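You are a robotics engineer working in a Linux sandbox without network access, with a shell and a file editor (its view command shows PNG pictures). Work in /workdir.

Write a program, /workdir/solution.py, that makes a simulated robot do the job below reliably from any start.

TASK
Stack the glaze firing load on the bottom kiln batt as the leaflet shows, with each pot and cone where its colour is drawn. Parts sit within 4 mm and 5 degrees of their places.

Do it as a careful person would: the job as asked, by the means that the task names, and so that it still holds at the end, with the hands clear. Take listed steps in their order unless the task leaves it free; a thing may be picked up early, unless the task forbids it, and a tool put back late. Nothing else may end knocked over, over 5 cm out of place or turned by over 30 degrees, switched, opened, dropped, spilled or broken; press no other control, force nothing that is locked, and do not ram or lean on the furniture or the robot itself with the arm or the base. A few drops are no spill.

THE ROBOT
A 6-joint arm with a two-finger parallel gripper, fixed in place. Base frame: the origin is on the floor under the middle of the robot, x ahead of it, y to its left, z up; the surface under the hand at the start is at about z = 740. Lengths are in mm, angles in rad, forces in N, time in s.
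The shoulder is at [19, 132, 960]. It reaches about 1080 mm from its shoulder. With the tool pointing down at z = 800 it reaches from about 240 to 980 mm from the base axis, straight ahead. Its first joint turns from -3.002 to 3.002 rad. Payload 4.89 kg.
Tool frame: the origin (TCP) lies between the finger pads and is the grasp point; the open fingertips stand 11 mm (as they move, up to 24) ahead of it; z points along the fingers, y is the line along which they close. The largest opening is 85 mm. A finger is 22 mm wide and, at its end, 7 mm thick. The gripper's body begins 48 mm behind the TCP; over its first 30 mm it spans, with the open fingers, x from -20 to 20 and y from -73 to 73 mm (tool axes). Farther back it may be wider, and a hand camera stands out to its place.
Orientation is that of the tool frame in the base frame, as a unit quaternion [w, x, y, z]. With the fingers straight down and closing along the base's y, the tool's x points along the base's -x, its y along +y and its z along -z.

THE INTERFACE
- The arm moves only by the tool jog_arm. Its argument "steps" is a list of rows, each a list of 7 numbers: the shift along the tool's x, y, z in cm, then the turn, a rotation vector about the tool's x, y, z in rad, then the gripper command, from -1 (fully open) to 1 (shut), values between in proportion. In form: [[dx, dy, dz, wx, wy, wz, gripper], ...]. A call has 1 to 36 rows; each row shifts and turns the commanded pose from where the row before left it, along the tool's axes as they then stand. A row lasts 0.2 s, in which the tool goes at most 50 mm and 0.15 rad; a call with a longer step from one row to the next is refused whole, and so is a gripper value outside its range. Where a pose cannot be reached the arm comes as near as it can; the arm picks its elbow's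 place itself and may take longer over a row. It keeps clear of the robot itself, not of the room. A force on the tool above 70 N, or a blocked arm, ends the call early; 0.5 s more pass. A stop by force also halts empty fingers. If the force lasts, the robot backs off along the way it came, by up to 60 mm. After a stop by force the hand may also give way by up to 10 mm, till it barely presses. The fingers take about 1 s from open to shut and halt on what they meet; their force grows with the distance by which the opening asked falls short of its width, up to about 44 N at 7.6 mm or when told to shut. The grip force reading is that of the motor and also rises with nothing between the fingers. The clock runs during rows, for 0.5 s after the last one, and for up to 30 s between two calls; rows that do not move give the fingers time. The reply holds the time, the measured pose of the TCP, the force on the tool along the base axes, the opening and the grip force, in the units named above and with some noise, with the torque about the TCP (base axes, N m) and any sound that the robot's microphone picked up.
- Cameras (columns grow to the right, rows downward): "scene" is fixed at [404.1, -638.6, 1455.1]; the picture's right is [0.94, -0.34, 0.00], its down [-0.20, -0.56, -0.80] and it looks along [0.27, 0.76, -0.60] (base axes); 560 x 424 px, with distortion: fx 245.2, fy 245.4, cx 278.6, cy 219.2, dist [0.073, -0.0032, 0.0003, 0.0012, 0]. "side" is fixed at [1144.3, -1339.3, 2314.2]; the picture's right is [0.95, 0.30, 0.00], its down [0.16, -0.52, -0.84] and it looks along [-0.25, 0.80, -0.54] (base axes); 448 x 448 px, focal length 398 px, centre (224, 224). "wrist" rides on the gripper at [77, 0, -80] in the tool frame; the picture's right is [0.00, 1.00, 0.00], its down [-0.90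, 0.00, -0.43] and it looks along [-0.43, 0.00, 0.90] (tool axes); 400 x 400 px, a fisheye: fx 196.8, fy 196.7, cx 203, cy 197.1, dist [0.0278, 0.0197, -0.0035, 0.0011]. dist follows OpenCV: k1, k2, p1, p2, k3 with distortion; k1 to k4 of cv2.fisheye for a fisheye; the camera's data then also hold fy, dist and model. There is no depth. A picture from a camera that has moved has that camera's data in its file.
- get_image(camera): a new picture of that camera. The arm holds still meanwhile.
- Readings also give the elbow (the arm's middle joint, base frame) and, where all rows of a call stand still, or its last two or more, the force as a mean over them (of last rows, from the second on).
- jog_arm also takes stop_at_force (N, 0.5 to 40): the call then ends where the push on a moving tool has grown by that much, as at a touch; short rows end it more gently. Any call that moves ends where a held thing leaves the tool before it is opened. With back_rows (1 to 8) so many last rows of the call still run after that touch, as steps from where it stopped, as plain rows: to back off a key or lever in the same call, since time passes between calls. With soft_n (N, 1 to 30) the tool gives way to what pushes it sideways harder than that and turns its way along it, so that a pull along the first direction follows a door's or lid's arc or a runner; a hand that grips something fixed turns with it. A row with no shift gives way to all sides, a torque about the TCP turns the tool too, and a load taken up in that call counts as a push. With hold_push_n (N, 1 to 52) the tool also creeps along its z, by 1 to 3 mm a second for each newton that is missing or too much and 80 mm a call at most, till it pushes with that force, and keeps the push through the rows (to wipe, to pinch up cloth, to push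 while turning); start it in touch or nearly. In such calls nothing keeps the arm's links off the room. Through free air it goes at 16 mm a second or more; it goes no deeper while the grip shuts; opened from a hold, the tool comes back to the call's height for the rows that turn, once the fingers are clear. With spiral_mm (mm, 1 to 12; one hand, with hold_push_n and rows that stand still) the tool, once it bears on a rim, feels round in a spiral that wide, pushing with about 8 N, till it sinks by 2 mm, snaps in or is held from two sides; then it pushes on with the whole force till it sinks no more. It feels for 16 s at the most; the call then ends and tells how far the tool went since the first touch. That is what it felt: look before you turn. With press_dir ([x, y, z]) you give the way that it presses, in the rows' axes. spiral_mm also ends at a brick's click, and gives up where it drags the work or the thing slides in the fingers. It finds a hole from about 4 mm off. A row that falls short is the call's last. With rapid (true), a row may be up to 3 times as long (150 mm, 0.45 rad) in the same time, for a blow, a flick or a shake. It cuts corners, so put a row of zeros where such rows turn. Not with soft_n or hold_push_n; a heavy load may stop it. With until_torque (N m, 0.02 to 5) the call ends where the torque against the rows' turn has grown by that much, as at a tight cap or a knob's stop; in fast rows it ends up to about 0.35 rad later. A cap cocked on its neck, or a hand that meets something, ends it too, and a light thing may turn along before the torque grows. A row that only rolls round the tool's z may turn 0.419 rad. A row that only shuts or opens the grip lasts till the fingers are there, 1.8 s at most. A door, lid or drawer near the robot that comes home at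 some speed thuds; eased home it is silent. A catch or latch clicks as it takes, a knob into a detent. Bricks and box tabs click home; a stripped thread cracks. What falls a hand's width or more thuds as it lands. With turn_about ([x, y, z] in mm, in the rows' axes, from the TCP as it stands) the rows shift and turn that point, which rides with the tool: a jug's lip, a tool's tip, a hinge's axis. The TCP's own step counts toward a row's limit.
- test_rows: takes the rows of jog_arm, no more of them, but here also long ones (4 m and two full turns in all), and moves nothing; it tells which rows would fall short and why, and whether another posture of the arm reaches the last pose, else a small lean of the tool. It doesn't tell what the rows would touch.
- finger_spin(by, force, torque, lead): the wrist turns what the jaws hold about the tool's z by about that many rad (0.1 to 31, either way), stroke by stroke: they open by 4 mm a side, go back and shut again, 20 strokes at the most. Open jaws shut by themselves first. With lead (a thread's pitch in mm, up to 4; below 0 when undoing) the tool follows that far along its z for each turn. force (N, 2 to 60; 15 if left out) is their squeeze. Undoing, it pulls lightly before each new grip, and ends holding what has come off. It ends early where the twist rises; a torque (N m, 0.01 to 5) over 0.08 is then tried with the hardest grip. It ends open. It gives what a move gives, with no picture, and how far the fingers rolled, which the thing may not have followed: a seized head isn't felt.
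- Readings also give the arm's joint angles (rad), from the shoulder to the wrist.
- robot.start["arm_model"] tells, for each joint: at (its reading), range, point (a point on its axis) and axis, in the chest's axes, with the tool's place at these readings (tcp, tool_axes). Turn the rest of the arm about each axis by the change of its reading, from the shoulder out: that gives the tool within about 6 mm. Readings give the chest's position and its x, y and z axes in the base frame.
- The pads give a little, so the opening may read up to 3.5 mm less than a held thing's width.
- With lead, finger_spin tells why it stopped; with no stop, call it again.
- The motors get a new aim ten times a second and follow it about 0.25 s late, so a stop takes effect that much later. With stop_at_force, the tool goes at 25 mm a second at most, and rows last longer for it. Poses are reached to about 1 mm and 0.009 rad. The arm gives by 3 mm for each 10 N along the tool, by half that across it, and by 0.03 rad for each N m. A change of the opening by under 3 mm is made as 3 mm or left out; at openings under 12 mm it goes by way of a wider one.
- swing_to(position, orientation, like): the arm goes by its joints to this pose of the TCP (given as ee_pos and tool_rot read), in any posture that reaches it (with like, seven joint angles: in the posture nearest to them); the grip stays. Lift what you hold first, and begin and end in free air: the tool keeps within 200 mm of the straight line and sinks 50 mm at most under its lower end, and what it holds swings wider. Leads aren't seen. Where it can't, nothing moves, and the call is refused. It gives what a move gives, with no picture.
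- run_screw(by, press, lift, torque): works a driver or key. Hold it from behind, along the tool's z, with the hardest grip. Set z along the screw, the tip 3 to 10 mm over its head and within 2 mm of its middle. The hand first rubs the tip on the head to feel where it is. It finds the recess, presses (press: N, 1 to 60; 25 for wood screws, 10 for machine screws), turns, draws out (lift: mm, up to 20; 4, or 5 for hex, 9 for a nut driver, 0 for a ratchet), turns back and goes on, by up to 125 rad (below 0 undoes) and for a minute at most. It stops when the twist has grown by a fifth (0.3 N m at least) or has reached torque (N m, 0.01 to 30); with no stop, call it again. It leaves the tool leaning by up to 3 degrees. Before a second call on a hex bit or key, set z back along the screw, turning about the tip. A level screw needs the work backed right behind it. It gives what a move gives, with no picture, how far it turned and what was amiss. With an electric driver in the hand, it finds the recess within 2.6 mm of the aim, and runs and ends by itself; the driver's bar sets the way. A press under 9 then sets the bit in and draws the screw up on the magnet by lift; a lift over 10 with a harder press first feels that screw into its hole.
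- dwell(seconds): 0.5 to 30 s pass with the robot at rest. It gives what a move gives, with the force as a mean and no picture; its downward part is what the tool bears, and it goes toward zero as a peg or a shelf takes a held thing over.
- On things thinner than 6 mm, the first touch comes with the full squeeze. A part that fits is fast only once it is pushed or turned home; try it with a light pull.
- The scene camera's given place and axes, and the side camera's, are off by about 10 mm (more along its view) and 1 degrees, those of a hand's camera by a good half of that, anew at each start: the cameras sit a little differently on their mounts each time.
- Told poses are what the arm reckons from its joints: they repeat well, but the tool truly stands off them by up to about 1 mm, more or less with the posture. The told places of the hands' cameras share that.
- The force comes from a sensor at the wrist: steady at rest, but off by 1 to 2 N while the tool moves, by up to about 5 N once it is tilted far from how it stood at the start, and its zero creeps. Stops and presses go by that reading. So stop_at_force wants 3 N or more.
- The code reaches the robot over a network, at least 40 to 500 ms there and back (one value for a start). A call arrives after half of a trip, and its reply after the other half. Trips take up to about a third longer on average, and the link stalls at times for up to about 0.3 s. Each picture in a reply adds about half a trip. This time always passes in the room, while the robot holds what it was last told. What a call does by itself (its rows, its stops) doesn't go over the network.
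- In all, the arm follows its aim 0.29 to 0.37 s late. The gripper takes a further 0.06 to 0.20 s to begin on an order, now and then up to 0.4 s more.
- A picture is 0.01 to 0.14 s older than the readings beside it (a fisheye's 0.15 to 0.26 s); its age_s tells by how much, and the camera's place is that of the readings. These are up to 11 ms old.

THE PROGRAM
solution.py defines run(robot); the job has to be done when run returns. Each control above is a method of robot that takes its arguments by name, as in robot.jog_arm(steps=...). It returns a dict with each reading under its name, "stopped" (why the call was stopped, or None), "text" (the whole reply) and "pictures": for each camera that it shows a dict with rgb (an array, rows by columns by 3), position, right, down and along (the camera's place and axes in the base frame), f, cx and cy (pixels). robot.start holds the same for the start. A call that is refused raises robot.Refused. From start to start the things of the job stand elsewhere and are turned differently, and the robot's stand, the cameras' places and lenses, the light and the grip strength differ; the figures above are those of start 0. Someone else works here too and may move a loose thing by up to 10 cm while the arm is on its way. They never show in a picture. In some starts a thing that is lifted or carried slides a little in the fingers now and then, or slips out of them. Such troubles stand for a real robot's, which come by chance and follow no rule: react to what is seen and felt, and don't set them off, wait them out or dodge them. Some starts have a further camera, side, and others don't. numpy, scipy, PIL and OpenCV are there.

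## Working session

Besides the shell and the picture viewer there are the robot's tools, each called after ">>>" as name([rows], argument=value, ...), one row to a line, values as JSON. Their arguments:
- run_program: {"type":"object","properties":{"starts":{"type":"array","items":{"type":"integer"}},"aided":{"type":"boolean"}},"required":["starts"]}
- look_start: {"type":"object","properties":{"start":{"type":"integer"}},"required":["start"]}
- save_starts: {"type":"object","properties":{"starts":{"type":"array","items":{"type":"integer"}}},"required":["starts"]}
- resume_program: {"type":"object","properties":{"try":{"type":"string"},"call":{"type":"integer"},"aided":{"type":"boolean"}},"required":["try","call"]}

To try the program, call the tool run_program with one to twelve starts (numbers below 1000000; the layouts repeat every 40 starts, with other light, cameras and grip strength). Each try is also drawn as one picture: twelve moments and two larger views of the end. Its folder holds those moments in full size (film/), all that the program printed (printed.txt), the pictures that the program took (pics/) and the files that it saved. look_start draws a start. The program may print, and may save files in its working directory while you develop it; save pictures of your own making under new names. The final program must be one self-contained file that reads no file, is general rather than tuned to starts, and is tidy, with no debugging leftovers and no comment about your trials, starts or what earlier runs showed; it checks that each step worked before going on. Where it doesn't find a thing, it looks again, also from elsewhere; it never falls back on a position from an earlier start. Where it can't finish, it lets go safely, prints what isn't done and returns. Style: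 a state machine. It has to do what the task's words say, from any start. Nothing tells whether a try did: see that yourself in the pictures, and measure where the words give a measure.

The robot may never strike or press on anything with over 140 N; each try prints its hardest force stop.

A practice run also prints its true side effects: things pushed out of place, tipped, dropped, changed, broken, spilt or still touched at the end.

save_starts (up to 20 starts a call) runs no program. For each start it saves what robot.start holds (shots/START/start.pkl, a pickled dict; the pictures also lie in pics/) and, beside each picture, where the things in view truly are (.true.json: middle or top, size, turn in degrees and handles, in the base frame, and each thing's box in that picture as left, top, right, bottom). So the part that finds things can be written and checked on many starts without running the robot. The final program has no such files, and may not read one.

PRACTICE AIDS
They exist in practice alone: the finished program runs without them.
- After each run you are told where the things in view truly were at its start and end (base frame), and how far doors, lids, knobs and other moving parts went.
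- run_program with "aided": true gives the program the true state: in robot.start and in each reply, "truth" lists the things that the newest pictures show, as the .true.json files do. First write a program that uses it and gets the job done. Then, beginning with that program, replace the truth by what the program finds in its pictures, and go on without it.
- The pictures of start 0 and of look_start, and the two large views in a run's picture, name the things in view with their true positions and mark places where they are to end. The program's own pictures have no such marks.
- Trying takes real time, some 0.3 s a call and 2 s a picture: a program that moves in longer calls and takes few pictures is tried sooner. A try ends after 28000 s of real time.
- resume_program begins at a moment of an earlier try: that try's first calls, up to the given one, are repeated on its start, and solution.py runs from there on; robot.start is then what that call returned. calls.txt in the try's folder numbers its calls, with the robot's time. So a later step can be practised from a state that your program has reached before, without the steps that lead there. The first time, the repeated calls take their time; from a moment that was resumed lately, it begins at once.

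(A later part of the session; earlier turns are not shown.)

```bash
cd /workdir; cat src/k_job.py
```

```text
from j_bench import *
# ---------------------------------------------------------------- the job

OVERVIEW_HEIGHT, OVERVIEW_REACH = 1130.0, 640.0
OVERVIEW_TURNS = np.radians([(-15, 90), (20, 90), (55, 90), (40, -90), (5, -90), (-25, -90)])
SURVEY_AIMS = [(-440, -150), (-420, -290), (-280, -290), (-290, -150), (-140, -290),
               (140, -290), (280, -290), (290, -150), (420, -290), (440, -150)]
HOVER, SIGHTING, SQUEEZE, TOUCH, PUSH = 70.0, 32.0, 7.0, 4.0, 10.0
PROBES = [(0, 0), (0, 0), (1.3, 0), (-1.3, 0), (0, 1.1), (0, -1.1), (2.6, 0), (-2.6, 0),
          (1.3, 1.5), (1.3, -1.5), (-1.3, 1.5), (-1.3, -1.5), (3.9, 0), (-3.9, 0), (0, 2.3), (0, -2.3)]
MOST_TROUBLES, MOST_SURVEYS, MOST_INSPECTIONS = 30, 7, 4


class State(Enum):
    OVERVIEW, CALIBRATE, READ, SURVEY, CHOOSE, LOCATE, DRAG, PICK, NUDGE, CARRY, PLACE, RELEASE, CHECK = range(13)
    INSPECT, SEEK, RECOVER, PUT_BACK, FINISH, END = range(13, 19)


class Move:
    """A part's way to its place or, without one, to a spot where it is put aside."""

    def __init__(self, part, place, grip, tool, goal):
        self.part, self.place, self.grip, self.tool, self.goal = part, place, grip, tool, goal
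        self.hold, self.former_holds, self.slides = grip.hold, [], 0
        self.short = bool(place) and stands_near(part, goal)

    @property
    def sinks(self):
        return self.place.sinks if self.place else 0.0


class Job:
    """The state machine. Each state is a method that returns the next state."""

    def __init__(self, robot):
        self.arm, self.bench, self.move = Arm(robot), None, None
        self.views, self.shunned = [], []
        self.troubles, self.surveys, self.stuck = 0, 0, 0
        self.step, self.inspections = None, []
        self.amiss, self.just_searched = None, False

    def run(self):
        state = State.OVERVIEW
        while state is not State.END:
            note("==", state.name)  #dev
            try:
                state = getattr(self, state.name.lower())()
            except Trouble as trouble:
                print(f"{state.name.lower()}: {trouble}")
                self.troubles += 1
                if state is State.FINISH:
                    state = State.END
                else:
                    state = State.RECOVER if self.troubles < MOST_TROUBLES + 4 else State.FINISH

    # ---- helpers

    @property
    def held(self):
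        return self.move.part if self.move and self.move.part.held else None

    @property
    def grip_holds(self):
        return self.arm.width > self.arm.opening + 2.0

    def check_grip(self):
        if not self.grip_holds:
            raise Trouble(f"the {self.move.part.kind.name} has left the fingers")

    def travel(self, goal, opening=None):
        """Go to a pose by a clear way; the fingers may change their opening meanwhile. Returns whether there was one."""
        arm, held = self.arm, self.held
        route = find_route(arm.tool, goal, Room(self.bench.obstacles(held)), max(arm.width, opening or 0),
                           held and (held.shape, self.move.hold))
        if route:
            arm.opening = opening or arm.opening
            arm.follow(route)
        return bool(route)

    def look_at(self, point, distance, seen_from=(), facing=None):
        """A view of a point, or None if there is no place to look from."""
        poses = islice(vantages(self.arm, point, distance, self.bench.obstacles(), seen_from, facing), 0, 12, 4)
        return self.arm.look() if any(self.travel(pose, 85) for pose in poses) else None

    def look_round(self, point, distance, count):
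        views = []
        for _ in range(count):
            views += filter(None, [self.look_at(point, distance, [view.place.p for view in views])])
        if not views:
            raise Trouble("there is no place to look from")
        return views

    def sight_base(self, view):
        """Bring the goal up to date with where its base stands."""
        move, bench = self.move, self.bench
        if move.place:
            if not bench.track(bench.only(move.place.base), [view]):
                self.amiss = move.goal.p
                raise Trouble(f"the {move.place.base.name} isn't where it was")
            move.goal = bench.goal(move.place)

    def sight_load(self):
        """Look where the held part sits in the fingers. Returns whether it has kept its place there."""
        move, view = self.move, self.arm.look()
        self.check_grip()
        part, expected = move.part, view.tool @ move.hold
        seen = find_in_hand(part, view, [*move.former_holds, move.hold], self.bench.things(part))
        note("in hand", seen.give is FIRM, view.tool.to_local(seen.centre) - move.hold.to_world(part.shape.middle), (view.tool.R.T @ rotvec(seen.pose.R @ expected.R.T))[1] * 57.3, seen.support, seen.seen, self.arm.width)  #dev
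        if seen.give is SLID:
            move.former_holds.append(move.hold)
        part.pose, move.hold = seen.pose, view.tool.inv() @ seen.pose
        self.sight_base(view)
        snap(view, [part] + ([self.bench.only(move.place.base)] if move.place else []), self.bench.things())  #dev
        shift, swing = apart(expected, seen.pose)
        return shift < 5 and swing < 0.08

    def setting(self):
        """The tool pose that sets the held part at its goal."""
        move = self.move
        return stood_at(move.part.kind, self.arm.tool @ move.hold, move.goal) @ move.hold.inv()

    def offset(self):
        """From the goal to where the held part is."""
        return (self.arm.tool @ self.move.hold).p - self.move.goal.p

    # ---- getting to know the bench

    def overview(self):
        arm = self.arm
        arm.line(arm.tool.shifted(max(0.0, OVERVIEW_HEIGHT - arm.tool.p[2]) * UP), 1.0, 0)
        for azimuth, turn in OVERVIEW_TURNS + 0.15 * self.troubles:
            spot = (ARM_FOOT + OVERVIEW_REACH * heading(azimuth))[:2]
            arm.follow(swing(arm.tool, Pose(tool_rotation(azimuth + turn), [*spot, OVERVIEW_HEIGHT])))
            self.views.append(arm.look())
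        plates = find_plates(self.views, arm.camera)
        if plates is None:
            raise Trouble("the batt and the shelf weren't found")
        arm.camera.calibrated = True
        for view in self.views:
            view.forget()
        leaflet = find_leaflet(self.views, plates)
        if leaflet is None:
            raise Trouble("the leaflet wasn't found")
        self.bench = Bench(plates, leaflet)
        note("plates", plates[0].pose, plates[1].pose, leaflet.pose, plates[0].support, plates[1].support, leaflet.support)  #dev
        return State.CALIBRATE

    def calibrate(self):
        plates, camera = self.bench.plates(), self.arm.camera
        self.views += self.look_round(plates[0].centre, 200, 4)
        fit(plates, self.views, (4, 3, 2), others=[self.bench.leaflet], camera=camera)
        for plate in plates:
            reseat(plate, nearest_views(self.views, plate.centre, 5))
        fit(plates, self.views, (3, 2, 1.5, 1.5), others=[self.bench.leaflet], camera=camera)
        fit([self.bench.leaflet], self.views)
        camera.cast = colour_cast(plates, self.views)
        for view in self.views:
            view.forget()
        note("plates", plates[0].pose, plates[1].pose, self.bench.leaflet.pose, plates[0].support, plates[1].support, self.arm.camera.error * [1, 1, 1, 57, 57, 57], camera.cast)  #dev
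        return State.READ

    def read_spots(self, spots, half_width, seen_from):
        """The colours at spots of the leaflet, in a close view of their own."""
        leaflet = self.bench.leaflet
        for _ in range(2):
            view = self.look_at(leaflet.pose.to_world((*np.mean(spots, 0), 0)), 200, seen_from, leaflet.pose.R[:, 2])
            if view:
                seen_from.append(view.place.p)
                page = Body(LEAFLET, leaflet.pose, NEARLY)
                fit([page], [view])
                snap(view, [page], [])  #dev
                colours = drawn_colours(view, page, spots, half_width)
                if colours is not None and page.support > 0.3:
                    return colours
        raise Trouble("the leaflet can't be seen well")

    def read(self):
        lower_eyes, upper_eyes = [], []
        for _ in range(3):
            lower = self.read_spots(DRAWN_LOWER_POTS, 3.0, lower_eyes)
            upper = self.read_spots(DRAWN_UPPER_POTS + DRAWN_CONES, 0.7, upper_eyes)
            pots, cones = name_pots(np.vstack([lower, upper[:2]]), self.arm.camera.cast), name_cones(upper[2:])
            note("read", pots, cones, upper[2:])  #dev
            if pots and cones:
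                self.bench.places = places_for(pots, cones)
                return State.SURVEY
        raise Trouble("the leaflet's colours aren't plain")

    def survey(self):
        """Look over the whole bench; each time from a little elsewhere."""
        bench, views, first = self.bench, [], not self.bench.fixtures
        aside = (0, 130, -40, 60)[self.surveys % 4]
        self.surveys += 1
        for x, y in SURVEY_AIMS:
            point = bench.area.to_world((x + np.sign(x) * max(aside, 0), y + aside, BOARD_Z))
            views += filter(None, [self.look_at(point, 270, [view.place.p for view in views[-2:]])])
        frame, size = bench.area @ flat_pose(0, -180, 0), (1200, 720)
        if first:
            views, self.views = views + self.views, []
            fit(bench.plates(), views, others=[bench.leaflet], camera=self.arm.camera)
            note("camera", self.arm.camera.error * [1, 1, 1, 57, 57, 57], *[p.pose for p in bench.plates()])  #dev
            bench.boards = find_boards(views, frame, size, bench.things())
            bench.fixtures = [Body(BATTENS, bench.only(SHELVES).pose)]
            note("boards", *[(b.pose, b.support) for b in bench.boards])  #dev
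        else:
            frame, size = bench.area @ flat_pose(0, -50, 0), (1400, 1000)
        bench.scan(views, frame, size)
        if first:
            bench.add_rack()
        return State.CHOOSE

    def seek(self):
        """Look closely round the spot where something is amiss; over the whole bench if that doesn't clear it up."""
        bench = self.bench
        point = np.array([*self.amiss[:2], max(bench.floors(self.amiss, 0)) + 15])
        self.troubles, self.amiss = self.troubles + 1, None
        views = self.look_round(point, 250, 3)
        if any(plate.kind is BATTS and plate.beside(point) < 70 for plate in bench.plates()):
            bench.review(views)
        bench.scan(views, flat_pose(*point[:2], 0), (380, 380))
        self.just_searched = True
        return State.SURVEY if bench.lacking() and self.surveys < 4 else State.CHOOSE

    # ---- moving one part

    def choose(self):
        bench, self.move = self.bench, None
        places = bench.open_places()
        pairs = [(place, part) for place in places for part in bench.loose() if place.takes(part)]
        for place, part in pairs:
            if part.give is STANDING and sits_at(part, bench.goal(place), min(place.tolerance, CLOSE_SHIFT)):
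                bench.fill(place, part)
                return State.CHOOSE
        batt_known = any(plate.kind is BATTS for plate in bench.plates())
        missing = (places and not pairs) or not batt_known
        if self.troubles > MOST_TROUBLES or self.stuck > 3 or (missing and self.surveys >= MOST_SURVEYS):
            self.step = GIVEN_UP
            return State.INSPECT if batt_known and GIVEN_UP not in self.inspections else State.FINISH
        if missing:
            return State.SURVEY
        before, self.step = self.step, places[0].step if places else DONE
        if self.step in (SHELF_STEP, DONE) and self.step != before and self.inspections.count(self.step) < MOST_INSPECTIONS:
            return State.INSPECT
        if not places:
            return State.FINISH
        pairs.sort(key=lambda pair: self.urgency(*pair))
        blockers = [bench.blockers(part, bench.goal(place)) for place, part in pairs]
        self.move = (self.early_move(places)
                     or self.direct_move([pair for pair, others in zip(pairs, blockers) if not others])
                     or (self.move_aside(blockers[0][0]) if blockers[0] else self.move_aside(*pairs[0][::-1])))
        self.stuck = 0 if self.move else self.stuck + 1
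        if not self.move:
            self.amiss = pairs[0][1].centre
            raise Trouble(f"there is no grip for {pairs[0][0]}")
        return State.LOCATE

    def urgency(self, place, part):
        """Parts that lie on the batt come first, then upright ones, and of those the nearest."""
        on_batt = self.bench.only(BATTS).beside(part.centre) < 0
        return not on_batt, part.pose.tilt > 0.7, np.linalg.norm(part.pose.p - self.bench.goal(place).p)

    def early_move(self, places):
        """Pots on the shelf may bar the arm's way to a far holder: a move that fetches it nearer first, or None."""
        bench = self.bench
        pots = [Body(POT, bench.goal(place)) for place in places if place.kind is POTS and place.base is SHELVES]
        place = next(place for place in bench.places if place.kind is HOLDERS)
        holder = next((part for part in bench.loose() if place.takes(part)), None)
        if holder is None or len(pots) < len(SHELF_POT_SPOTS):
            return None
        cost = plan_move(holder, [(0.0, bench.goal(place))], grips_for(HOLDERS), bench.obstacles(holder) + pots)[0]
        note("look ahead", cost)  #dev
        return self.move_aside(holder, place) if cost > 4 else None

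    def direct_move(self, pairs):
        """An easy move of one of the parts to its place, else the least hard one, else None."""
        bench, best = self.bench, (np.inf, None)
        for place, part in pairs:
            cost, *plan = plan_move(part, [(0.0, bench.goal(place))], grips_for(part.kind), bench.obstacles(part),
                                    self.shunned)
            note("plan", place, part.pose, cost, plan[0] and (*plan[0].sort[0][1:], *plan[0].sort[1:], joints_for(plan[1])))  #dev
            best = min(best, (cost, (part, place, *plan)), key=cost_of)
            if cost < 5:
                break
        return best[1] and Move(*best[1])

    def move_aside(self, part, place=None):
        """A move that gets a part out of the way, or to a spot from which it can go to its place. Else None."""
        others, grips = self.bench.obstacles(part), grips_for(part.kind)
        goals = [(plan_move(part.copy(pose), [(0.0, self.bench.goal(place))], grips, others)[0] if place else 0.0, pose)
                 for pose in self.bench.resting_poses(part)]
        goals = [(min(cost, 20.0), pose) for cost, pose in goals]
        cost, *plan = plan_move(part, goals, grips + rough_grips_for(part.kind), others, self.shunned)
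        note("plan aside", part.kind.name, cost, plan[0] and (*plan[0].sort[0][1:], *plan[0].sort[1:], plan[0].rough, plan[0].opening, joints_for(plan[1]), plan[2]))  #dev
        if part.kind is HOLDERS and part.pose.tilt < 0.5 and (cost == np.inf or plan[0].skew > 0.3):
            drag = plan_drag(part, others)
            cost, *plan = drag if drag[0] < np.inf else (cost, *plan)
            note("plan drag", drag[0], drag[1] and (drag[1].spot, drag[2], joints_for(drag[2]), drag[3]))  #dev
        return Move(part, None, *plan) if cost < np.inf else None

    def locate(self):
        """From above the part, see that it and its neighbours are still there, and aim exactly."""
        move, bench = self.move, self.bench
        part, hover = move.part, move.tool.shifted(HOVER * UP)
        self.shunned.append(move.grip)
        wide = Room(bench.obstacles()).tightness(hover, 85) < 2
        if not ((wide and self.travel(hover, 85)) or self.travel(hover, move.grip.opening)):
            raise Trouble(f"there is no clear way to the {part.kind.name}")
        self.shunned.pop()
        self.amiss, view = part.centre, self.arm.look()
        seen = settle(part.copy(give=standing_give(part)), [view], bench.things(part))
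        there = seen.support > 0.2 and seen.match > 0.2
        found = there and seen.support > 0.35 and np.linalg.norm(seen.centre - part.centre) < 5
        shares = [colour_inside(other, [view], bench.things(other)) for other in bench.loose()
                  if np.linalg.norm(other.centre - part.centre) < 170]
        moved = any(len(share) > 25 and np.mean(share) < 0.15 for share in shares)
        note("locate", seen.centre - part.centre, seen.support, seen.match, seen.seen, [np.mean(s) for s in shares if len(s) > 25])  #dev
        snap(view, [seen], bench.things(part))  #dev
        if not there:
            bench.empty_spots += [part.centre] * self.just_searched
        if (moved or not found) and not (self.just_searched and there):
            return State.SEEK
        if right_way_round(seen, [view], bench.things(part)) is not seen.pose:
            part.pose, self.amiss = right_way_round(seen, [view], bench.things(part)), None
            raise Trouble("the prop lies the other way round")
        if found:
            pose = stood_at(part.kind, part.pose, seen.pose)
            move.tool, part.pose = pose @ part.pose.inv() @ move.tool, pose
        if move.short:
            self.sight_base(view)
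        self.just_searched = False
        return State.DRAG if isinstance(move.grip, Hook) else State.PICK

    def drag(self):
        """Hook the shut fingertips into a hole of a holder that is too far for a grip, and draw it nearer."""
        move, arm = self.move, self.arm
        arm.set_opening(move.grip.opening)
        arm.line(move.tool.shifted((HOVER - 10) * UP), still=1)
        touched = arm.feel([move.tool.shifted((HOVER - 20) * UP), move.tool.shifted(-2 * UP)], TOUCH, 10)
        note("hooked", move.tool.inv() @ arm.tool, arm.tool.p - move.tool.p, arm.force)  #dev
        if arm.leant or arm.tool.p[2] > move.tool.p[2] + 6:
            raise Trouble("the fingertips didn't get down to the holder freely")
        draw = (move.goal.to_world(move.grip.spot) - move.part.pose.to_world(move.grip.spot)) * LEVEL_PART
        arm.feel([arm.tool.shifted(draw + HOOK_PLAY * unit(draw) - 0.8 * touched * UP)], PUSH)
        note("dragged", bool(arm.stopped), arm.tool.p - move.tool.p, arm.force)  #dev
        move.part.pose, self.amiss = move.goal, move.goal.p
        arm.line(arm.tool.shifted(HOVER * UP), still=0)
        return State.SEEK

    def pick(self):
        move, arm = self.move, self.arm
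        part, grip, arm.opening = move.part, move.grip, move.grip.opening
        self.shunned.append(grip)
        arm.line(move.tool.shifted((HOVER - 10) * UP), still=1)
        to_floor = 3.0 * (part.kind is CONES and grip.rough)
        arm.feel([move.tool.shifted((HOVER - 20) * UP), move.tool.shifted(-to_floor * UP)], 6.0)
        if arm.leant or arm.tool.p[2] > move.tool.p[2] + 3:
            raise Trouble(f"the hand didn't get down to the {part.kind.name} freely")
        arm.set_opening(grip.width - SQUEEZE)
        note("gripped", move.tool.inv() @ arm.tool, arm.force, arm.width, arm.grip_force)  #dev
        if part.kind is CONES and not grip.rough:
            self.square_up()
        if not (self.grip_holds or grip.rough):
            self.bench.empty_spots.append(part.centre)
        if not self.grip_holds or arm.width > (grip.opening - 4 if grip.rough else grip.width + 2.5):
            raise Trouble(f"the fingers shut to {arm.width:.0f} mm on the {part.kind.name}")
        move.hold = grip.hold.shifted(arm.tool.to_local(move.tool.p) * [1, 0, 1])
        if move.short:
            self.shunned.pop()
            return State.NUDGE
        if arm.feel([arm.tool.shifted(20 * UP)], 20.0) and self.grip_holds:
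            arm.feel([move.tool], TOUCH)
            raise Trouble(f"the {part.kind.name} is caught")
        part.held, self.amiss = True, None
        self.shunned.pop()
        self.check_grip()
        arm.line(arm.tool.shifted((HOVER - 20) * UP), still=0)
        return State.CARRY

    def square_up(self):
        """A cone that is caught by two edges reads too wide; turn the fingers till a pad lies flat on it."""
        move, arm, way = self.move, self.arm, 1
        for _ in range(4):
            width, pose = arm.width, move.part.pose
            twist = np.pi / 6 - np.arccos(min(width / CONE_SIDE, 1))
            if twist < 0.045 or width > CONE_SIDE + 1:
                return
            move.part.pose = pose @ flat_pose(0, 0, 0, way * twist)
            move.tool = move.part.pose @ pose.inv() @ move.tool
            arm.set_opening(move.grip.width + 7)
            arm.feel([move.tool], 6.0)
            arm.set_opening(move.grip.width - SQUEEZE)
            note("squared", way * twist * 57.3, arm.width)  #dev
            way = way if arm.width < width else -way

    def nudge(self):
        """Slide a part that stands close to its place into it, with what it bears."""
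        for _ in range(3):
            tool = self.setting().shifted(0.5 * UP)
            if np.linalg.norm(self.offset()[:2]) < 0.45 and apart(self.arm.tool, tool)[1] < 0.012:
                break
            self.arm.feel([tool], TOUCH, 20)
        note("nudged", self.offset())  #dev
        return State.RELEASE

    def carry(self):
        move = self.move
        room, goal = Room(self.bench.obstacles(move.part), 2.0), move.goal.shifted(4.0 * move.grip.rough * UP)
        _, tool = best_setting(move.part.kind, goal, move.grip, room, move.hold, self.arm.joints[5])
        if tool is None:
            raise Trouble(f"the {move.part.kind.name} can't be set down in this grip")
        self.check_grip()
        if not self.travel(tool.shifted((move.sinks + (60 if move.grip.skew else SIGHTING)) * UP)):
            raise Trouble(f"there is no clear way for the {move.part.kind.name}")
        self.check_grip()
        return State.PLACE

    def place(self):
        move, arm = self.move, self.arm
        if not (move.grip.skew or self.sight_load()) and move.slides < 3:
            move.slides += 1
            return State.CARRY
        if move.sinks > 7:
            self.insert()
            return State.RELEASE
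        tool = self.setting()
        arm.feel([tool.shifted(rise * UP) for rise in (move.sinks + 18, move.sinks + 6, -6)], TOUCH, 10)
        note("touch", bool(arm.stopped), self.offset(), arm.force)  #dev
        self.check_grip()
        if self.offset()[2] > 2.5 and move.slides < 2:
            move.slides += 1
            arm.line(arm.tool.shifted(12 * UP))
            return State.PLACE
        if self.offset()[2] > 10 and not move.grip.skew:
            raise Trouble(f"the {move.part.kind.name} met something on its way down")
        return State.RELEASE

    def release(self):
        move, arm = self.move, self.arm
        pose = arm.tool @ move.hold
        arm.set_opening(move.grip.let_go)
        self.bench.shift(move.part, pose.shifted((move.goal.p[2] - pose.p[2]) * UP))
        move.part.held, self.amiss = False, move.part.centre
        arm.line(arm.tool.shifted(HOVER * UP))
        return State.CHECK

    def insert(self):
        """Lower the part into or over its seat. Where it meets the rim, look again and probe, mostly along the pads."""
        move, arm = self.move, self.arm
        for index, (ahead, aside) in enumerate(PROBES):
            if index in (0, 1, 2, 8):
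                arm.line(self.setting().shifted((move.sinks + (SIGHTING if index in (1, 8) else 6)) * UP))
                self.sight_load()
                if apart(arm.tool, self.setting())[1] > 0.012:
                    arm.line(self.setting().shifted((move.sinks + 6) * UP), still=1)
            across = arm.tool.R[:, 1] * LEVEL_PART
            for _ in range(2):
                height = self.push_in(ahead * np.cross(across, UP) + aside * across)
                if height < 0.42 * move.sinks:
                    return
                arm.jog([arm.tool.shifted(max(2.0, move.sinks + 3 - height) * UP)])
                if height > move.sinks - 1.2:
                    break
            if height > move.sinks + 3.5 and index > 1:
                break
        raise Trouble(f"the {move.part.kind.name} doesn't go home")

    def push_in(self, probe):
        """Bring the held part down, so far beside its goal. Returns how high over the goal it stops."""
        move, arm = self.move, self.arm
        for _ in range(3):
            shift = probe + (move.sinks + 3) * UP - self.offset()
            if np.linalg.norm(shift[:2]) < 0.45:
                break
            arm.jog([arm.tool.shifted(max(shift[2], 0) * UP), arm.tool.shifted(shift)], 1)
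        arm.feel([arm.tool.shifted(-(self.offset()[2] + 5) * UP)], TOUCH if move.part.kind is CONES else PUSH, 30)
        note("probe", 0, bool(arm.stopped), self.offset(), arm.force)  #dev
        self.check_grip()
        return self.offset()[2]

    def check(self):
        """See that the part that was let go stands where it should. A cone's turn is left to the inspection."""
        move, bench = self.move, self.bench
        part, view = move.part, self.arm.look()
        self.sight_base(view)
        give = UNTURNED if part.kind is CONES and move.place else STANDING
        seen = settle(part.copy(stood_at(part.kind, part.pose, move.goal), give), [view], bench.things(part))
        note("check", move.goal.inv() @ seen.pose, seen.support, seen.seen)  #dev
        snap(view, [seen], bench.things(part))  #dev
        if seen.support < 0.35:
            return State.SEEK
        part.pose, part.give, self.amiss = seen.pose, STANDING if seen.pose.tilt < 0.1 else LOOSE, None
        if move.place:
            move.place.tries += 1
            if sits_at(part, move.goal, move.place.tolerance):
                bench.fill(move.place, part)
                return State.CHOOSE
        self.troubles += 1 if move.place else 0.5
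        return State.CHOOSE

    def inspect(self):
        """Look the load over: before the shelf hides its lower level, and at the end, done or not."""
        bench = self.bench
        self.inspections.append(self.step)
        self.amiss = bench.only(BATTS).centre + (95 if bench.shelved() else 20) * UP
        views = self.look_round(self.amiss, 220, 3)
        if any(place.part for place in bench.places if place.kind is CONES):
            views += self.look_round(bench.only(HOLDERS).centre + 25 * UP, 150, 3)
        if not bench.review(views):
            return State.SEEK
        self.amiss = None
        return State.CHOOSE

    # ---- when things go wrong, and the end

    def recover(self):
        """Get the hand free and clear, then look at what is amiss."""
        arm, move, held = self.arm, self.move, self.held
        if not (self.bench and self.bench.places):
            return State.FINISH if self.troubles > 3 else State.READ if self.bench else State.OVERVIEW
        if held and self.grip_holds:
            arm.line(arm.tool.shifted(20 * UP), still=0)
            if move.place:
                self.shunned.append(move.grip)
                held.pose, self.step = arm.tool @ move.hold, None
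                room = Room(self.bench.obstacles(held))
                for goal in self.bench.resting_poses(held):
                    if best_setting(held.kind, goal, move.grip, room, move.hold)[1] is not None:
                        move.place, move.goal = None, goal
                        return State.CARRY
            return State.PUT_BACK
        if held:
            self.amiss = arm.tool.p
            self.bench.forget(held)
        self.move = None
        if move:
            arm.set_opening(max(arm.opening, move.grip.opening))
            arm.line(arm.tool.shifted(np.clip(move.tool.p[2] + HOVER - arm.tool.p[2], 25, HOVER) * UP), still=0)
        return State.CHOOSE if self.amiss is None else State.SEEK

    def put_back(self):
        """Set the held part down where it came from."""
        arm, move = self.arm, self.move
        if not self.travel(move.tool.shifted(40 * UP)):
            raise Trouble(f"there is no clear way back for the {move.part.kind.name}")
        arm.feel([move.tool.shifted(-3 * UP)], TOUCH, 15)
        move.part.pose = arm.tool @ move.hold
        arm.set_opening(move.grip.opening)
        move.part.held, self.amiss = False, move.part.centre
        arm.line(arm.tool.shifted(HOVER * UP), still=0)
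        return State.SEEK

    def finish(self):
        """Say what isn't done, let go of what may still be held, and take the hand clear."""
        arm, places = self.arm, self.bench.places if self.bench else []
        for place in places:
            if not place.part:
                print("Not done:", place)
        if not places:
            print("Not done: nothing was stacked.")
        if self.held:
            arm.feel([Pose(arm.tool.R, [*arm.tool.p[:2], TABLE_Z])], TOUCH)
            arm.set_opening(self.move.grip.opening)
        arm.line(raised(arm.tool, OVERVIEW_HEIGHT - 80) or arm.tool, 1.0)
        if places and all(place.part for place in places):
            print("The load is stacked.")
        return State.END


def run(robot):
    Job(robot).run()
```

```bash
cd /workdir; cat src/j_bench.py
```

```text
from i_arm import *
# ---------------------------------------------------------------- what is known of the bench

KIT = ([(BATTS, "white", 1), (SHELVES, "white", 1)] + [(POTS, colour, 1) for colour in POT_COLOURS]
       + [(HOLDERS, "terracotta", 1), (SETTERS, "white", 3), (PROPS, "white", 3)]
       + [(CONES, colour, 1) for colour in ("red", "white", "grey")])
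SHELF_STEP, DONE, GIVEN_UP = 5, 9, -1
STANDING = np.array([8, 8, 0.02, 1e-4, 1e-4, 0.2])
STEADY = np.array([1.0, 1.0, 0.02, 1e-4, 1e-4, 0.006])
UNTURNED = np.array([8, 8, 0.02, 1e-4, 1e-4, 0.008])
NEARLY = np.array([8, 8, 0.5, 0.02, 0.02, 0.2])
HOLDER_SHIFT, CLOSE_SHIFT, MOST_SHIFT, TURN_PER_SHIFT = 1.0, 2.0, 3.3, np.radians(1.3)


class Place:
    """Where a part of the load belongs, on the base that bears it; it sinks so far into or over that."""

    def __init__(self, step, kind, colour, base, spot, height, sinks=0.0):
        self.step, self.kind, self.colour, self.base = step, kind, colour, base
        self.offset, self.sinks = flat_pose(*spot, height), sinks
        self.part, self.seat, self.tries = None, None, 0

    def __str__(self):
        return f"step {self.step}: {self.colour} {self.kind.name} at {self.offset.p[:2].tolist()} on the {self.base.name}"

    @property
    def tolerance(self):
        """How far off its part may be seen; the more often it was set, the more is put down to the seeing."""
        return min((HOLDER_SHIFT if self.kind is HOLDERS else CLOSE_SHIFT) + 0.4 * self.tries, MOST_SHIFT)

    def takes(self, part):
        return part.kind is self.kind and part.colour == self.colour

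    def rests_on(self, other):
        return self.base is other.kind or (self.kind is POTS and other.kind is SETTERS and self.base is BATTS
                                           and np.allclose(self.offset.p[:2], other.offset.p[:2]))


def places_for(pots, cones):
    """The leaflet's steps, given the colours that it shows."""
    return ([Place(2, SETTERS, "white", BATTS, spot, BATT_THICK) for spot in SETTER_SPOTS]
            + [Place(3, POTS, colour, BATTS, spot, BATT_THICK + SETTER_FLOOR, 6) for colour, spot in zip(pots, SETTER_SPOTS)]
            + [Place(4, PROPS, "white", BATTS, spot, BATT_THICK, 9) for spot in STUD_SPOTS]
            + [Place(SHELF_STEP, SHELVES, "white", BATTS, (0, 0), BATT_THICK + PROP_HEIGHT, 7.5)]
            + [Place(6, POTS, colour, SHELVES, spot, SHELF_THICK) for colour, spot in zip(pots[3:], SHELF_POT_SPOTS)]
            + [Place(7, HOLDERS, "terracotta", SHELVES, HOLDER_SPOT, SHELF_THICK)]
            + [Place(8, CONES, colour, HOLDERS, spot, HOLDER_FLOOR, 12) for colour, spot in zip(cones, CONE_SPOTS)])


def stood_at(kind, pose, goal):
    """The pose at the goal that a part of this kind gets to with the least turning."""
    upright = Pose(rot(unit(np.cross(pose.R[:, 2], goal.R[:, 2])) * angle_between(pose.R[:, 2], goal.R[:, 2])) @ pose.R)
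    turn = (goal.inv() @ upright).yaw
    return goal @ flat_pose(0, 0, 0, turn if kind.period == ROUND else turn - wrap(turn, kind.period))


def sits_at(part, goal, tolerance):
    """Whether a part and its hollows are at their goal. Its hole places a cone better than it is seen."""
    proper, spots = stood_at(part.kind, part.pose, goal), [(0, 0, 0), *HOLLOWS.get(part.shape, (None, []))[1]]
    shift = np.linalg.norm(part.pose.to_world(spots) - proper.to_world(spots), axis=1).max()
    return max(shift / (2.25 if part.kind is CONES else 1), apart(part.pose, proper)[1] / TURN_PER_SHIFT) < tolerance


def stands_near(part, goal):
    """Whether a part can be slid to its goal."""
    shift, turn = apart(part.pose, stood_at(part.kind, part.pose, goal))
    return part.give is STANDING and abs(part.pose.p[2] - goal.p[2]) < 2 and shift < 15 and turn < 0.3


def standing_give(part):
    return STANDING if part.give is STANDING else NEARLY


class Bench:
    """The things found so far, and the places of the load."""

    def __init__(self, plates, leaflet):
        self.parts, self.leaflet, self.boards, self.fixtures, self.places = list(plates), leaflet, [], [], []
        self.area, self.empty_spots = flat_pose(*leaflet.pose.p[:2], 0, leaflet.pose.yaw), []
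        self.fence = Body(FENCE, self.area.shifted(TABLE_Z * UP))

    # ---- what is where

    def only(self, kind):
        return next(part for part in self.parts if part.kind is kind)

    def plates(self):
        return [part for part in self.parts if part.kind in (BATTS, SHELVES)]

    def things(self, but=None):
        """What may stand in the way of a look."""
        return [body for body in [self.leaflet, *self.parts] if body is not but]

    def obstacles(self, but=None):
        return [*self.things(but), *self.boards, *self.fixtures, self.fence]

    def within(self, point):
        """Whether a point lies on this job's stretch of the bench."""
        x, y, _ = self.area.to_local(point)
        return abs(x) < 620 and -560 < y < 280 and LEAST_REACH < reach_of(point) < MOST_REACH

    def place_of(self, part):
        return next((place for place in self.places if place.part is part), None)

    def loose(self):
        return [part for part in self.parts if part.kind is not BATTS and not part.held and not self.place_of(part)]

    def shelved(self):
        return any(place.part for place in self.places if place.kind is SHELVES)

    def open_places(self):
        """The empty places of the first step that isn't done."""
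        empty = [place for place in self.places if not place.part]
        return [place for place in empty if place.step == empty[0].step]

    def lacking(self):
        counts = [(kind, colour, count - sum(part.kind is kind and part.colour == colour for part in self.parts))
                  for kind, colour, count in KIT]
        return [entry for entry in counts if entry[2] > 0]

    def goal(self, place):
        """Where a place lies. The shelf goes by where the props stand; its load makes up most of the shelf's error."""
        base = self.only(place.base)
        props = [other.seat.p - other.offset.p for other in self.places if other.kind is PROPS and other.part]
        if place.kind is SHELVES and props:
            return base.pose @ place.offset.shifted(np.mean(props, axis=0) * LEVEL_PART)
        below = self.place_of(base) if place.base is SHELVES else None
        if below:
            error = (below.offset @ place.offset).p - (below.seat @ place.offset).p
            return base.pose @ place.offset.shifted(0.8 * error * LEVEL_PART)
        return base.pose @ place.offset

    def floors(self, point, margin):
        """The heights that a loose part within a margin of a point may stand at."""
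        plates = [plate for plate in self.plates() if plate.beside(point) < margin]
        covered = any(slab.beside(point) < -margin for slab in plates + self.boards)
        boarded = len(self.boards) < 2 or any(board.beside(point) < margin for board in self.boards)
        return [TABLE_Z] * (not covered) + [BOARD_Z] * boarded + [plate.top for plate in plates]

    def blockers(self, part, goal):
        """The loose parts that lie on a part or take up the room at its goal."""
        others = [(other, other.pose.to_world(other.shape.skin)) for other in self.loose()
                  if other is not part and not (rides_on(other, part) and stands_near(part, goal))]
        column = [Body(part.shape, goal.shifted(rise * UP)) for rise in (30, 0, -25, -50)]
        return [other for other, skin in others
                if (other.bottom > part.bottom + 2 and part.gap(skin).min() < 1.5)
                or any(body.gap(skin).min() < 2 for body in column)]

    # ---- keeping the record

    def fill(self, place, part):
        goal = self.goal(place)
        part.pose = part.pose @ flat_pose(0, 0, 0, goal.yaw - stood_at(part.kind, part.pose, goal).yaw)
        place.part, place.seat = part, self.only(place.base).pose.inv() @ part.pose

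    def vacate(self, place):
        """The place's part, and all that it bears, count as loose again."""
        place.part = None
        for other in self.places:
            if other.part and other.rests_on(place):
                self.vacate(other)

    def shift(self, part, pose):
        """Note a part's new pose; what it bears goes along."""
        for other in self.loose():
            if rides_on(other, part):
                other.pose = pose @ part.pose.inv() @ other.pose
        part.pose = pose
        for place in self.places:
            if place.part and place.base is part.kind:
                self.shift(place.part, pose @ place.seat)

    def forget(self, part):
        """The part's whereabouts are no longer known."""
        for place in self.places:
            if place.part is part or (place.part and place.base is part.kind):
                self.vacate(place)
        self.parts.remove(part)

    def add_rack(self):
        """The rack shows by the row of cones that it holds."""
        feet = np.array([part.pose.p for part in self.loose() if part.kind is CONES and part.pose.tilt < 0.2])
        if len(feet) == 3:
            _, spreads, directions = np.linalg.svd(feet[:, :2] - feet[:, :2].mean(0))
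            if spreads[1] < 5:
                self.fixtures.append(Body(RACK, flat_pose(*feet.mean(0)[:2], BOARD_Z, np.arctan2(*directions[0, ::-1]))))

    # ---- bringing the record up to date with new views

    def track(self, base, views):
        """Fit a part that bears others anew. Returns whether it is still about where it was."""
        seen = settle(base.copy(give=STANDING if base.kind is HOLDERS else STEADY), views, self.things(base))
        note("track", base.kind.name, base.pose.inv() @ seen.pose, seen.support, seen.seen)  #dev
        if seen.seen > 40 and seen.support > 0.33:
            self.shift(base, seen.pose)
        return seen.seen <= 40 or seen.support > 0.33

    def review(self, views):
        """Fit the top plate and its load anew; a part that is off its place counts as loose. Returns whether all showed."""
        plain, shelved = True, self.shelved()
        plate = self.only(SHELVES if shelved else BATTS)
        if not self.track(plate, views):
            self.forget(plate)
            return False
        for place in self.places:
            if place.part and not (shelved and place.step <= SHELF_STEP):
                part, goal = place.part, self.goal(place)
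                seen = settle(part.copy(give=STANDING), views, self.things(part))
                note("review", place, goal.inv() @ seen.pose, seen.support, seen.seen)  #dev
                if seen.seen > 60 and seen.support > 0.28 and sits_at(seen, goal, max(place.tolerance, CLOSE_SHIFT) + 0.3):
                    self.shift(part, seen.pose)
                    self.fill(place, part)
                elif seen.seen > 60:
                    self.shift(part, seen.pose if seen.support > SURE else part.pose)
                    self.vacate(place)
                    plain &= seen.support > SURE
        return plain

    def recheck(self, views, point, radius):
        """Fit the loose parts round a point anew. Those that don't show plainly are forgotten and returned."""
        doubtful = []
        for part in self.loose():
            near, others = nearest_views(views, part.centre, 4, self.things()), self.things(part)
            if near and np.linalg.norm((part.centre - point)[:2]) < radius:
                seen, unmoved = polish(part.copy(give=LOOSE), near, others), refine(part, near, others)
                note("recheck", part.colour, part.kind.name, seen.pose, seen.score, seen.seen, unmoved.score)  #dev
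                if part.give is STANDING and unmoved.score > max(0.7 * seen.score, 1.3 * self.needed(part)):
                    self.shift(part, unmoved.pose)
                elif seen.seen > 50:
                    self.forget(part)
                    seen.views = near
                    sure = self.best_of([seen], 1) if seen.score > SURE else []
                    self.parts += sure
                    doubtful += [] if sure else [seen]
        return doubtful

    def grounded(self, part):
        """A found part, slid along the line of sight onto its floor should that fit. None if it rests on nothing."""
        part.pose = right_way_round(part, part.views, self.things())
        resting = part.bottom < BOARD_Z + 6 or min(Room(self.obstacles()).gaps(part)) < 6
        options = [part.copy()] if resting and part.bottom > TABLE_Z - 6 else []
        sight = sum(unit(view.place.p - part.centre) for view in part.views)
        for rest, floor in product(part.kind.rests, self.floors(part.centre, 15) + self.seats(part)):
            pose = rest.like(part.pose, floor)
            rise = pose.to_world(part.shape.middle)[2] - part.centre[2]
            if abs(pose.tilt - part.pose.tilt) < 0.25 and abs(rise) < 9:
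                start = part.copy(pose.shifted(rise / sight[2] * sight * LEVEL_PART), STANDING)
                options.append(refine(start, part.views, self.things()))
        doubt = 0.7 if part.kind is CONES else 0.85
        return max(options, key=lambda one: one.score * (1 if one.give is STANDING else doubt), default=None)

    def seats(self, part):
        """The heights of the seats for this sort of part that lie close to it."""
        bases = {other.kind for other in self.parts}
        goals = [self.goal(place).p for place in self.places if place.kind is part.kind and place.base in bases]
        on_battens = [SHELF_REST_Z] * (part.kind is SHELVES)
        return [goal[2] for goal in goals if np.linalg.norm((goal - part.pose.p)[:2]) < 5] + on_battens

    def needed(self, part):
        """The score by which a part counts as found; it is higher near a spot where the fingers shut on nothing."""
        return FOUND * 1.5 ** sum(np.linalg.norm(part.centre - spot) < 100 for spot in self.empty_spots)

    def best_of(self, candidates, count):
        """The surest candidates that rest on something and have their space to themselves."""
        chosen = []
        for part in sorted(candidates, key=lambda one: -one.rank):
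            needed = self.needed(part)
            if len(chosen) < count and part.score > needed and part.seen > 50 and self.within(part.centre) and not any(
                    overlap(part, other) for other in self.things() + chosen):
                part = self.grounded(part)
                if part and part.score > 0.85 * needed:
                    chosen.append(part)
                    note("found", part.colour, part.kind.name, part.pose, part.score, part.seen, part.give is STANDING)  #dev
        return chosen

    def search(self, volume, kind, colour, count, doubtful):
        """Up to count parts of a kind and colour: by their colour and, for small white ones, by their outline."""
        known, floors = self.things(), self.floors(volume.frame.p, volume.xs[-1]) + [SHELF_REST_Z] * (kind is SHELVES)
        candidates = fit_guesses(volume.guesses(kind, colour, known, floors, count + 2), kind, colour, volume.views, known)
        candidates += [part for part in doubtful if part.kind is kind and part.colour == colour]
        found = self.best_of(candidates, count)
        if sum(part.score > 0.9 * SURE for part in found) < count and colour == "white" and kind not in (BATTS, SHELVES):
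            tiles = [Pose(tile.R, [*tile.p[:2], floor])
                     for tile in volume.tiles(colour, [body for body in known if body not in self.plates()])
                     for floor in self.floors(tile.p, TILE / 2)]
            guesses = outline_guesses(volume.views, tiles, kind, known, count + 4)
            candidates += fit_guesses(guesses, kind, colour, volume.views, known)
            note("outline", kind.name, len(tiles), *[(round(s, 2), p[0]) for s, p in guesses[:4]])  #dev
            found = self.best_of(candidates, count)
        note("candidates", colour, kind.name, *[(p.pose, p.support, p.match) for p in candidates if p.score > 0.18])  #dev
        return found

    def scan(self, views, frame, size):
        """Check the loose parts on a stretch of the bench, and search it for those that are lacking."""
        doubtful = self.recheck(views, frame.p, max(size) / 2)
        heights = np.arange(TABLE_Z + 5.5, max(self.floors(frame.p, max(size) / 2)) + 63, 9)
        volume = Volume(views, frame, size, 4, heights)
        for kind, colour, count in self.lacking():
            cones, found = [part for part in self.loose() if part.kind is CONES], []
            if kind is CONES and cones and max(size) > 600:
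                around = Volume(views, flat_pose(*cones[0].centre[:2], 0), (280, 280), 4, heights)
                found = self.search(around, kind, colour, count, doubtful)
            self.parts += found or self.search(volume, kind, colour, count, doubtful)

    # ---- room to put a part aside

    def free_spots(self, part):
        """Level spots on the boards or beside them with room for a part and the hand, the best first."""
        room, spots = Room(self.things(part) + self.fixtures), []
        for x, y in product(range(-480, 481, 20), range(-380, -59, 20)):
            point = self.area.to_world((x, y, 0))
            edge = min((board.beside(point) for board in self.boards), default=np.inf)
            point[2] = BOARD_Z if edge < 0 else TABLE_Z
            clearance, reach = room.tree.query(point + 15 * UP)[0], reach_of(point)
            ours = edge < (100 if x < 330 else 0) and not any(plate.beside(point) < 0 for plate in self.plates())
            if ours and part.shape.radius < min(abs(edge), clearance - 12) and 550 < reach < 880:
                spots.append((abs(reach - 720) / 5 - min(clearance, 110.0) + 30 * (edge > 0), point))
        chosen = []
        for _, point in sorted(spots, key=cost_of):
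            if all(np.linalg.norm(point - other) > 70 for other in chosen):
                chosen.append(point)
        return chosen[:3]

    def resting_poses(self, part):
        """Ways to put a part aside: upright, or else on its side with its top towards the robot."""
        upright, lying = [], []
        for point in self.free_spots(part):
            out = azimuth_of(point)
            upright += [flat_pose(*point, out + turn) for turn in np.arange(0, part.kind.period + 0.01, 0.53)]
            if part.kind in (POTS, PROPS, CONES, HOLDERS) and part.pose.tilt > 0.7:
                rest = part.kind.rests[1]
                for turn in (0.0, 0.9, -0.9):
                    lying.append(rest.pose(out + np.pi + turn - np.arctan2(rest.R[1, 2], rest.R[0, 2])).shifted(point))
        return upright + lying
```

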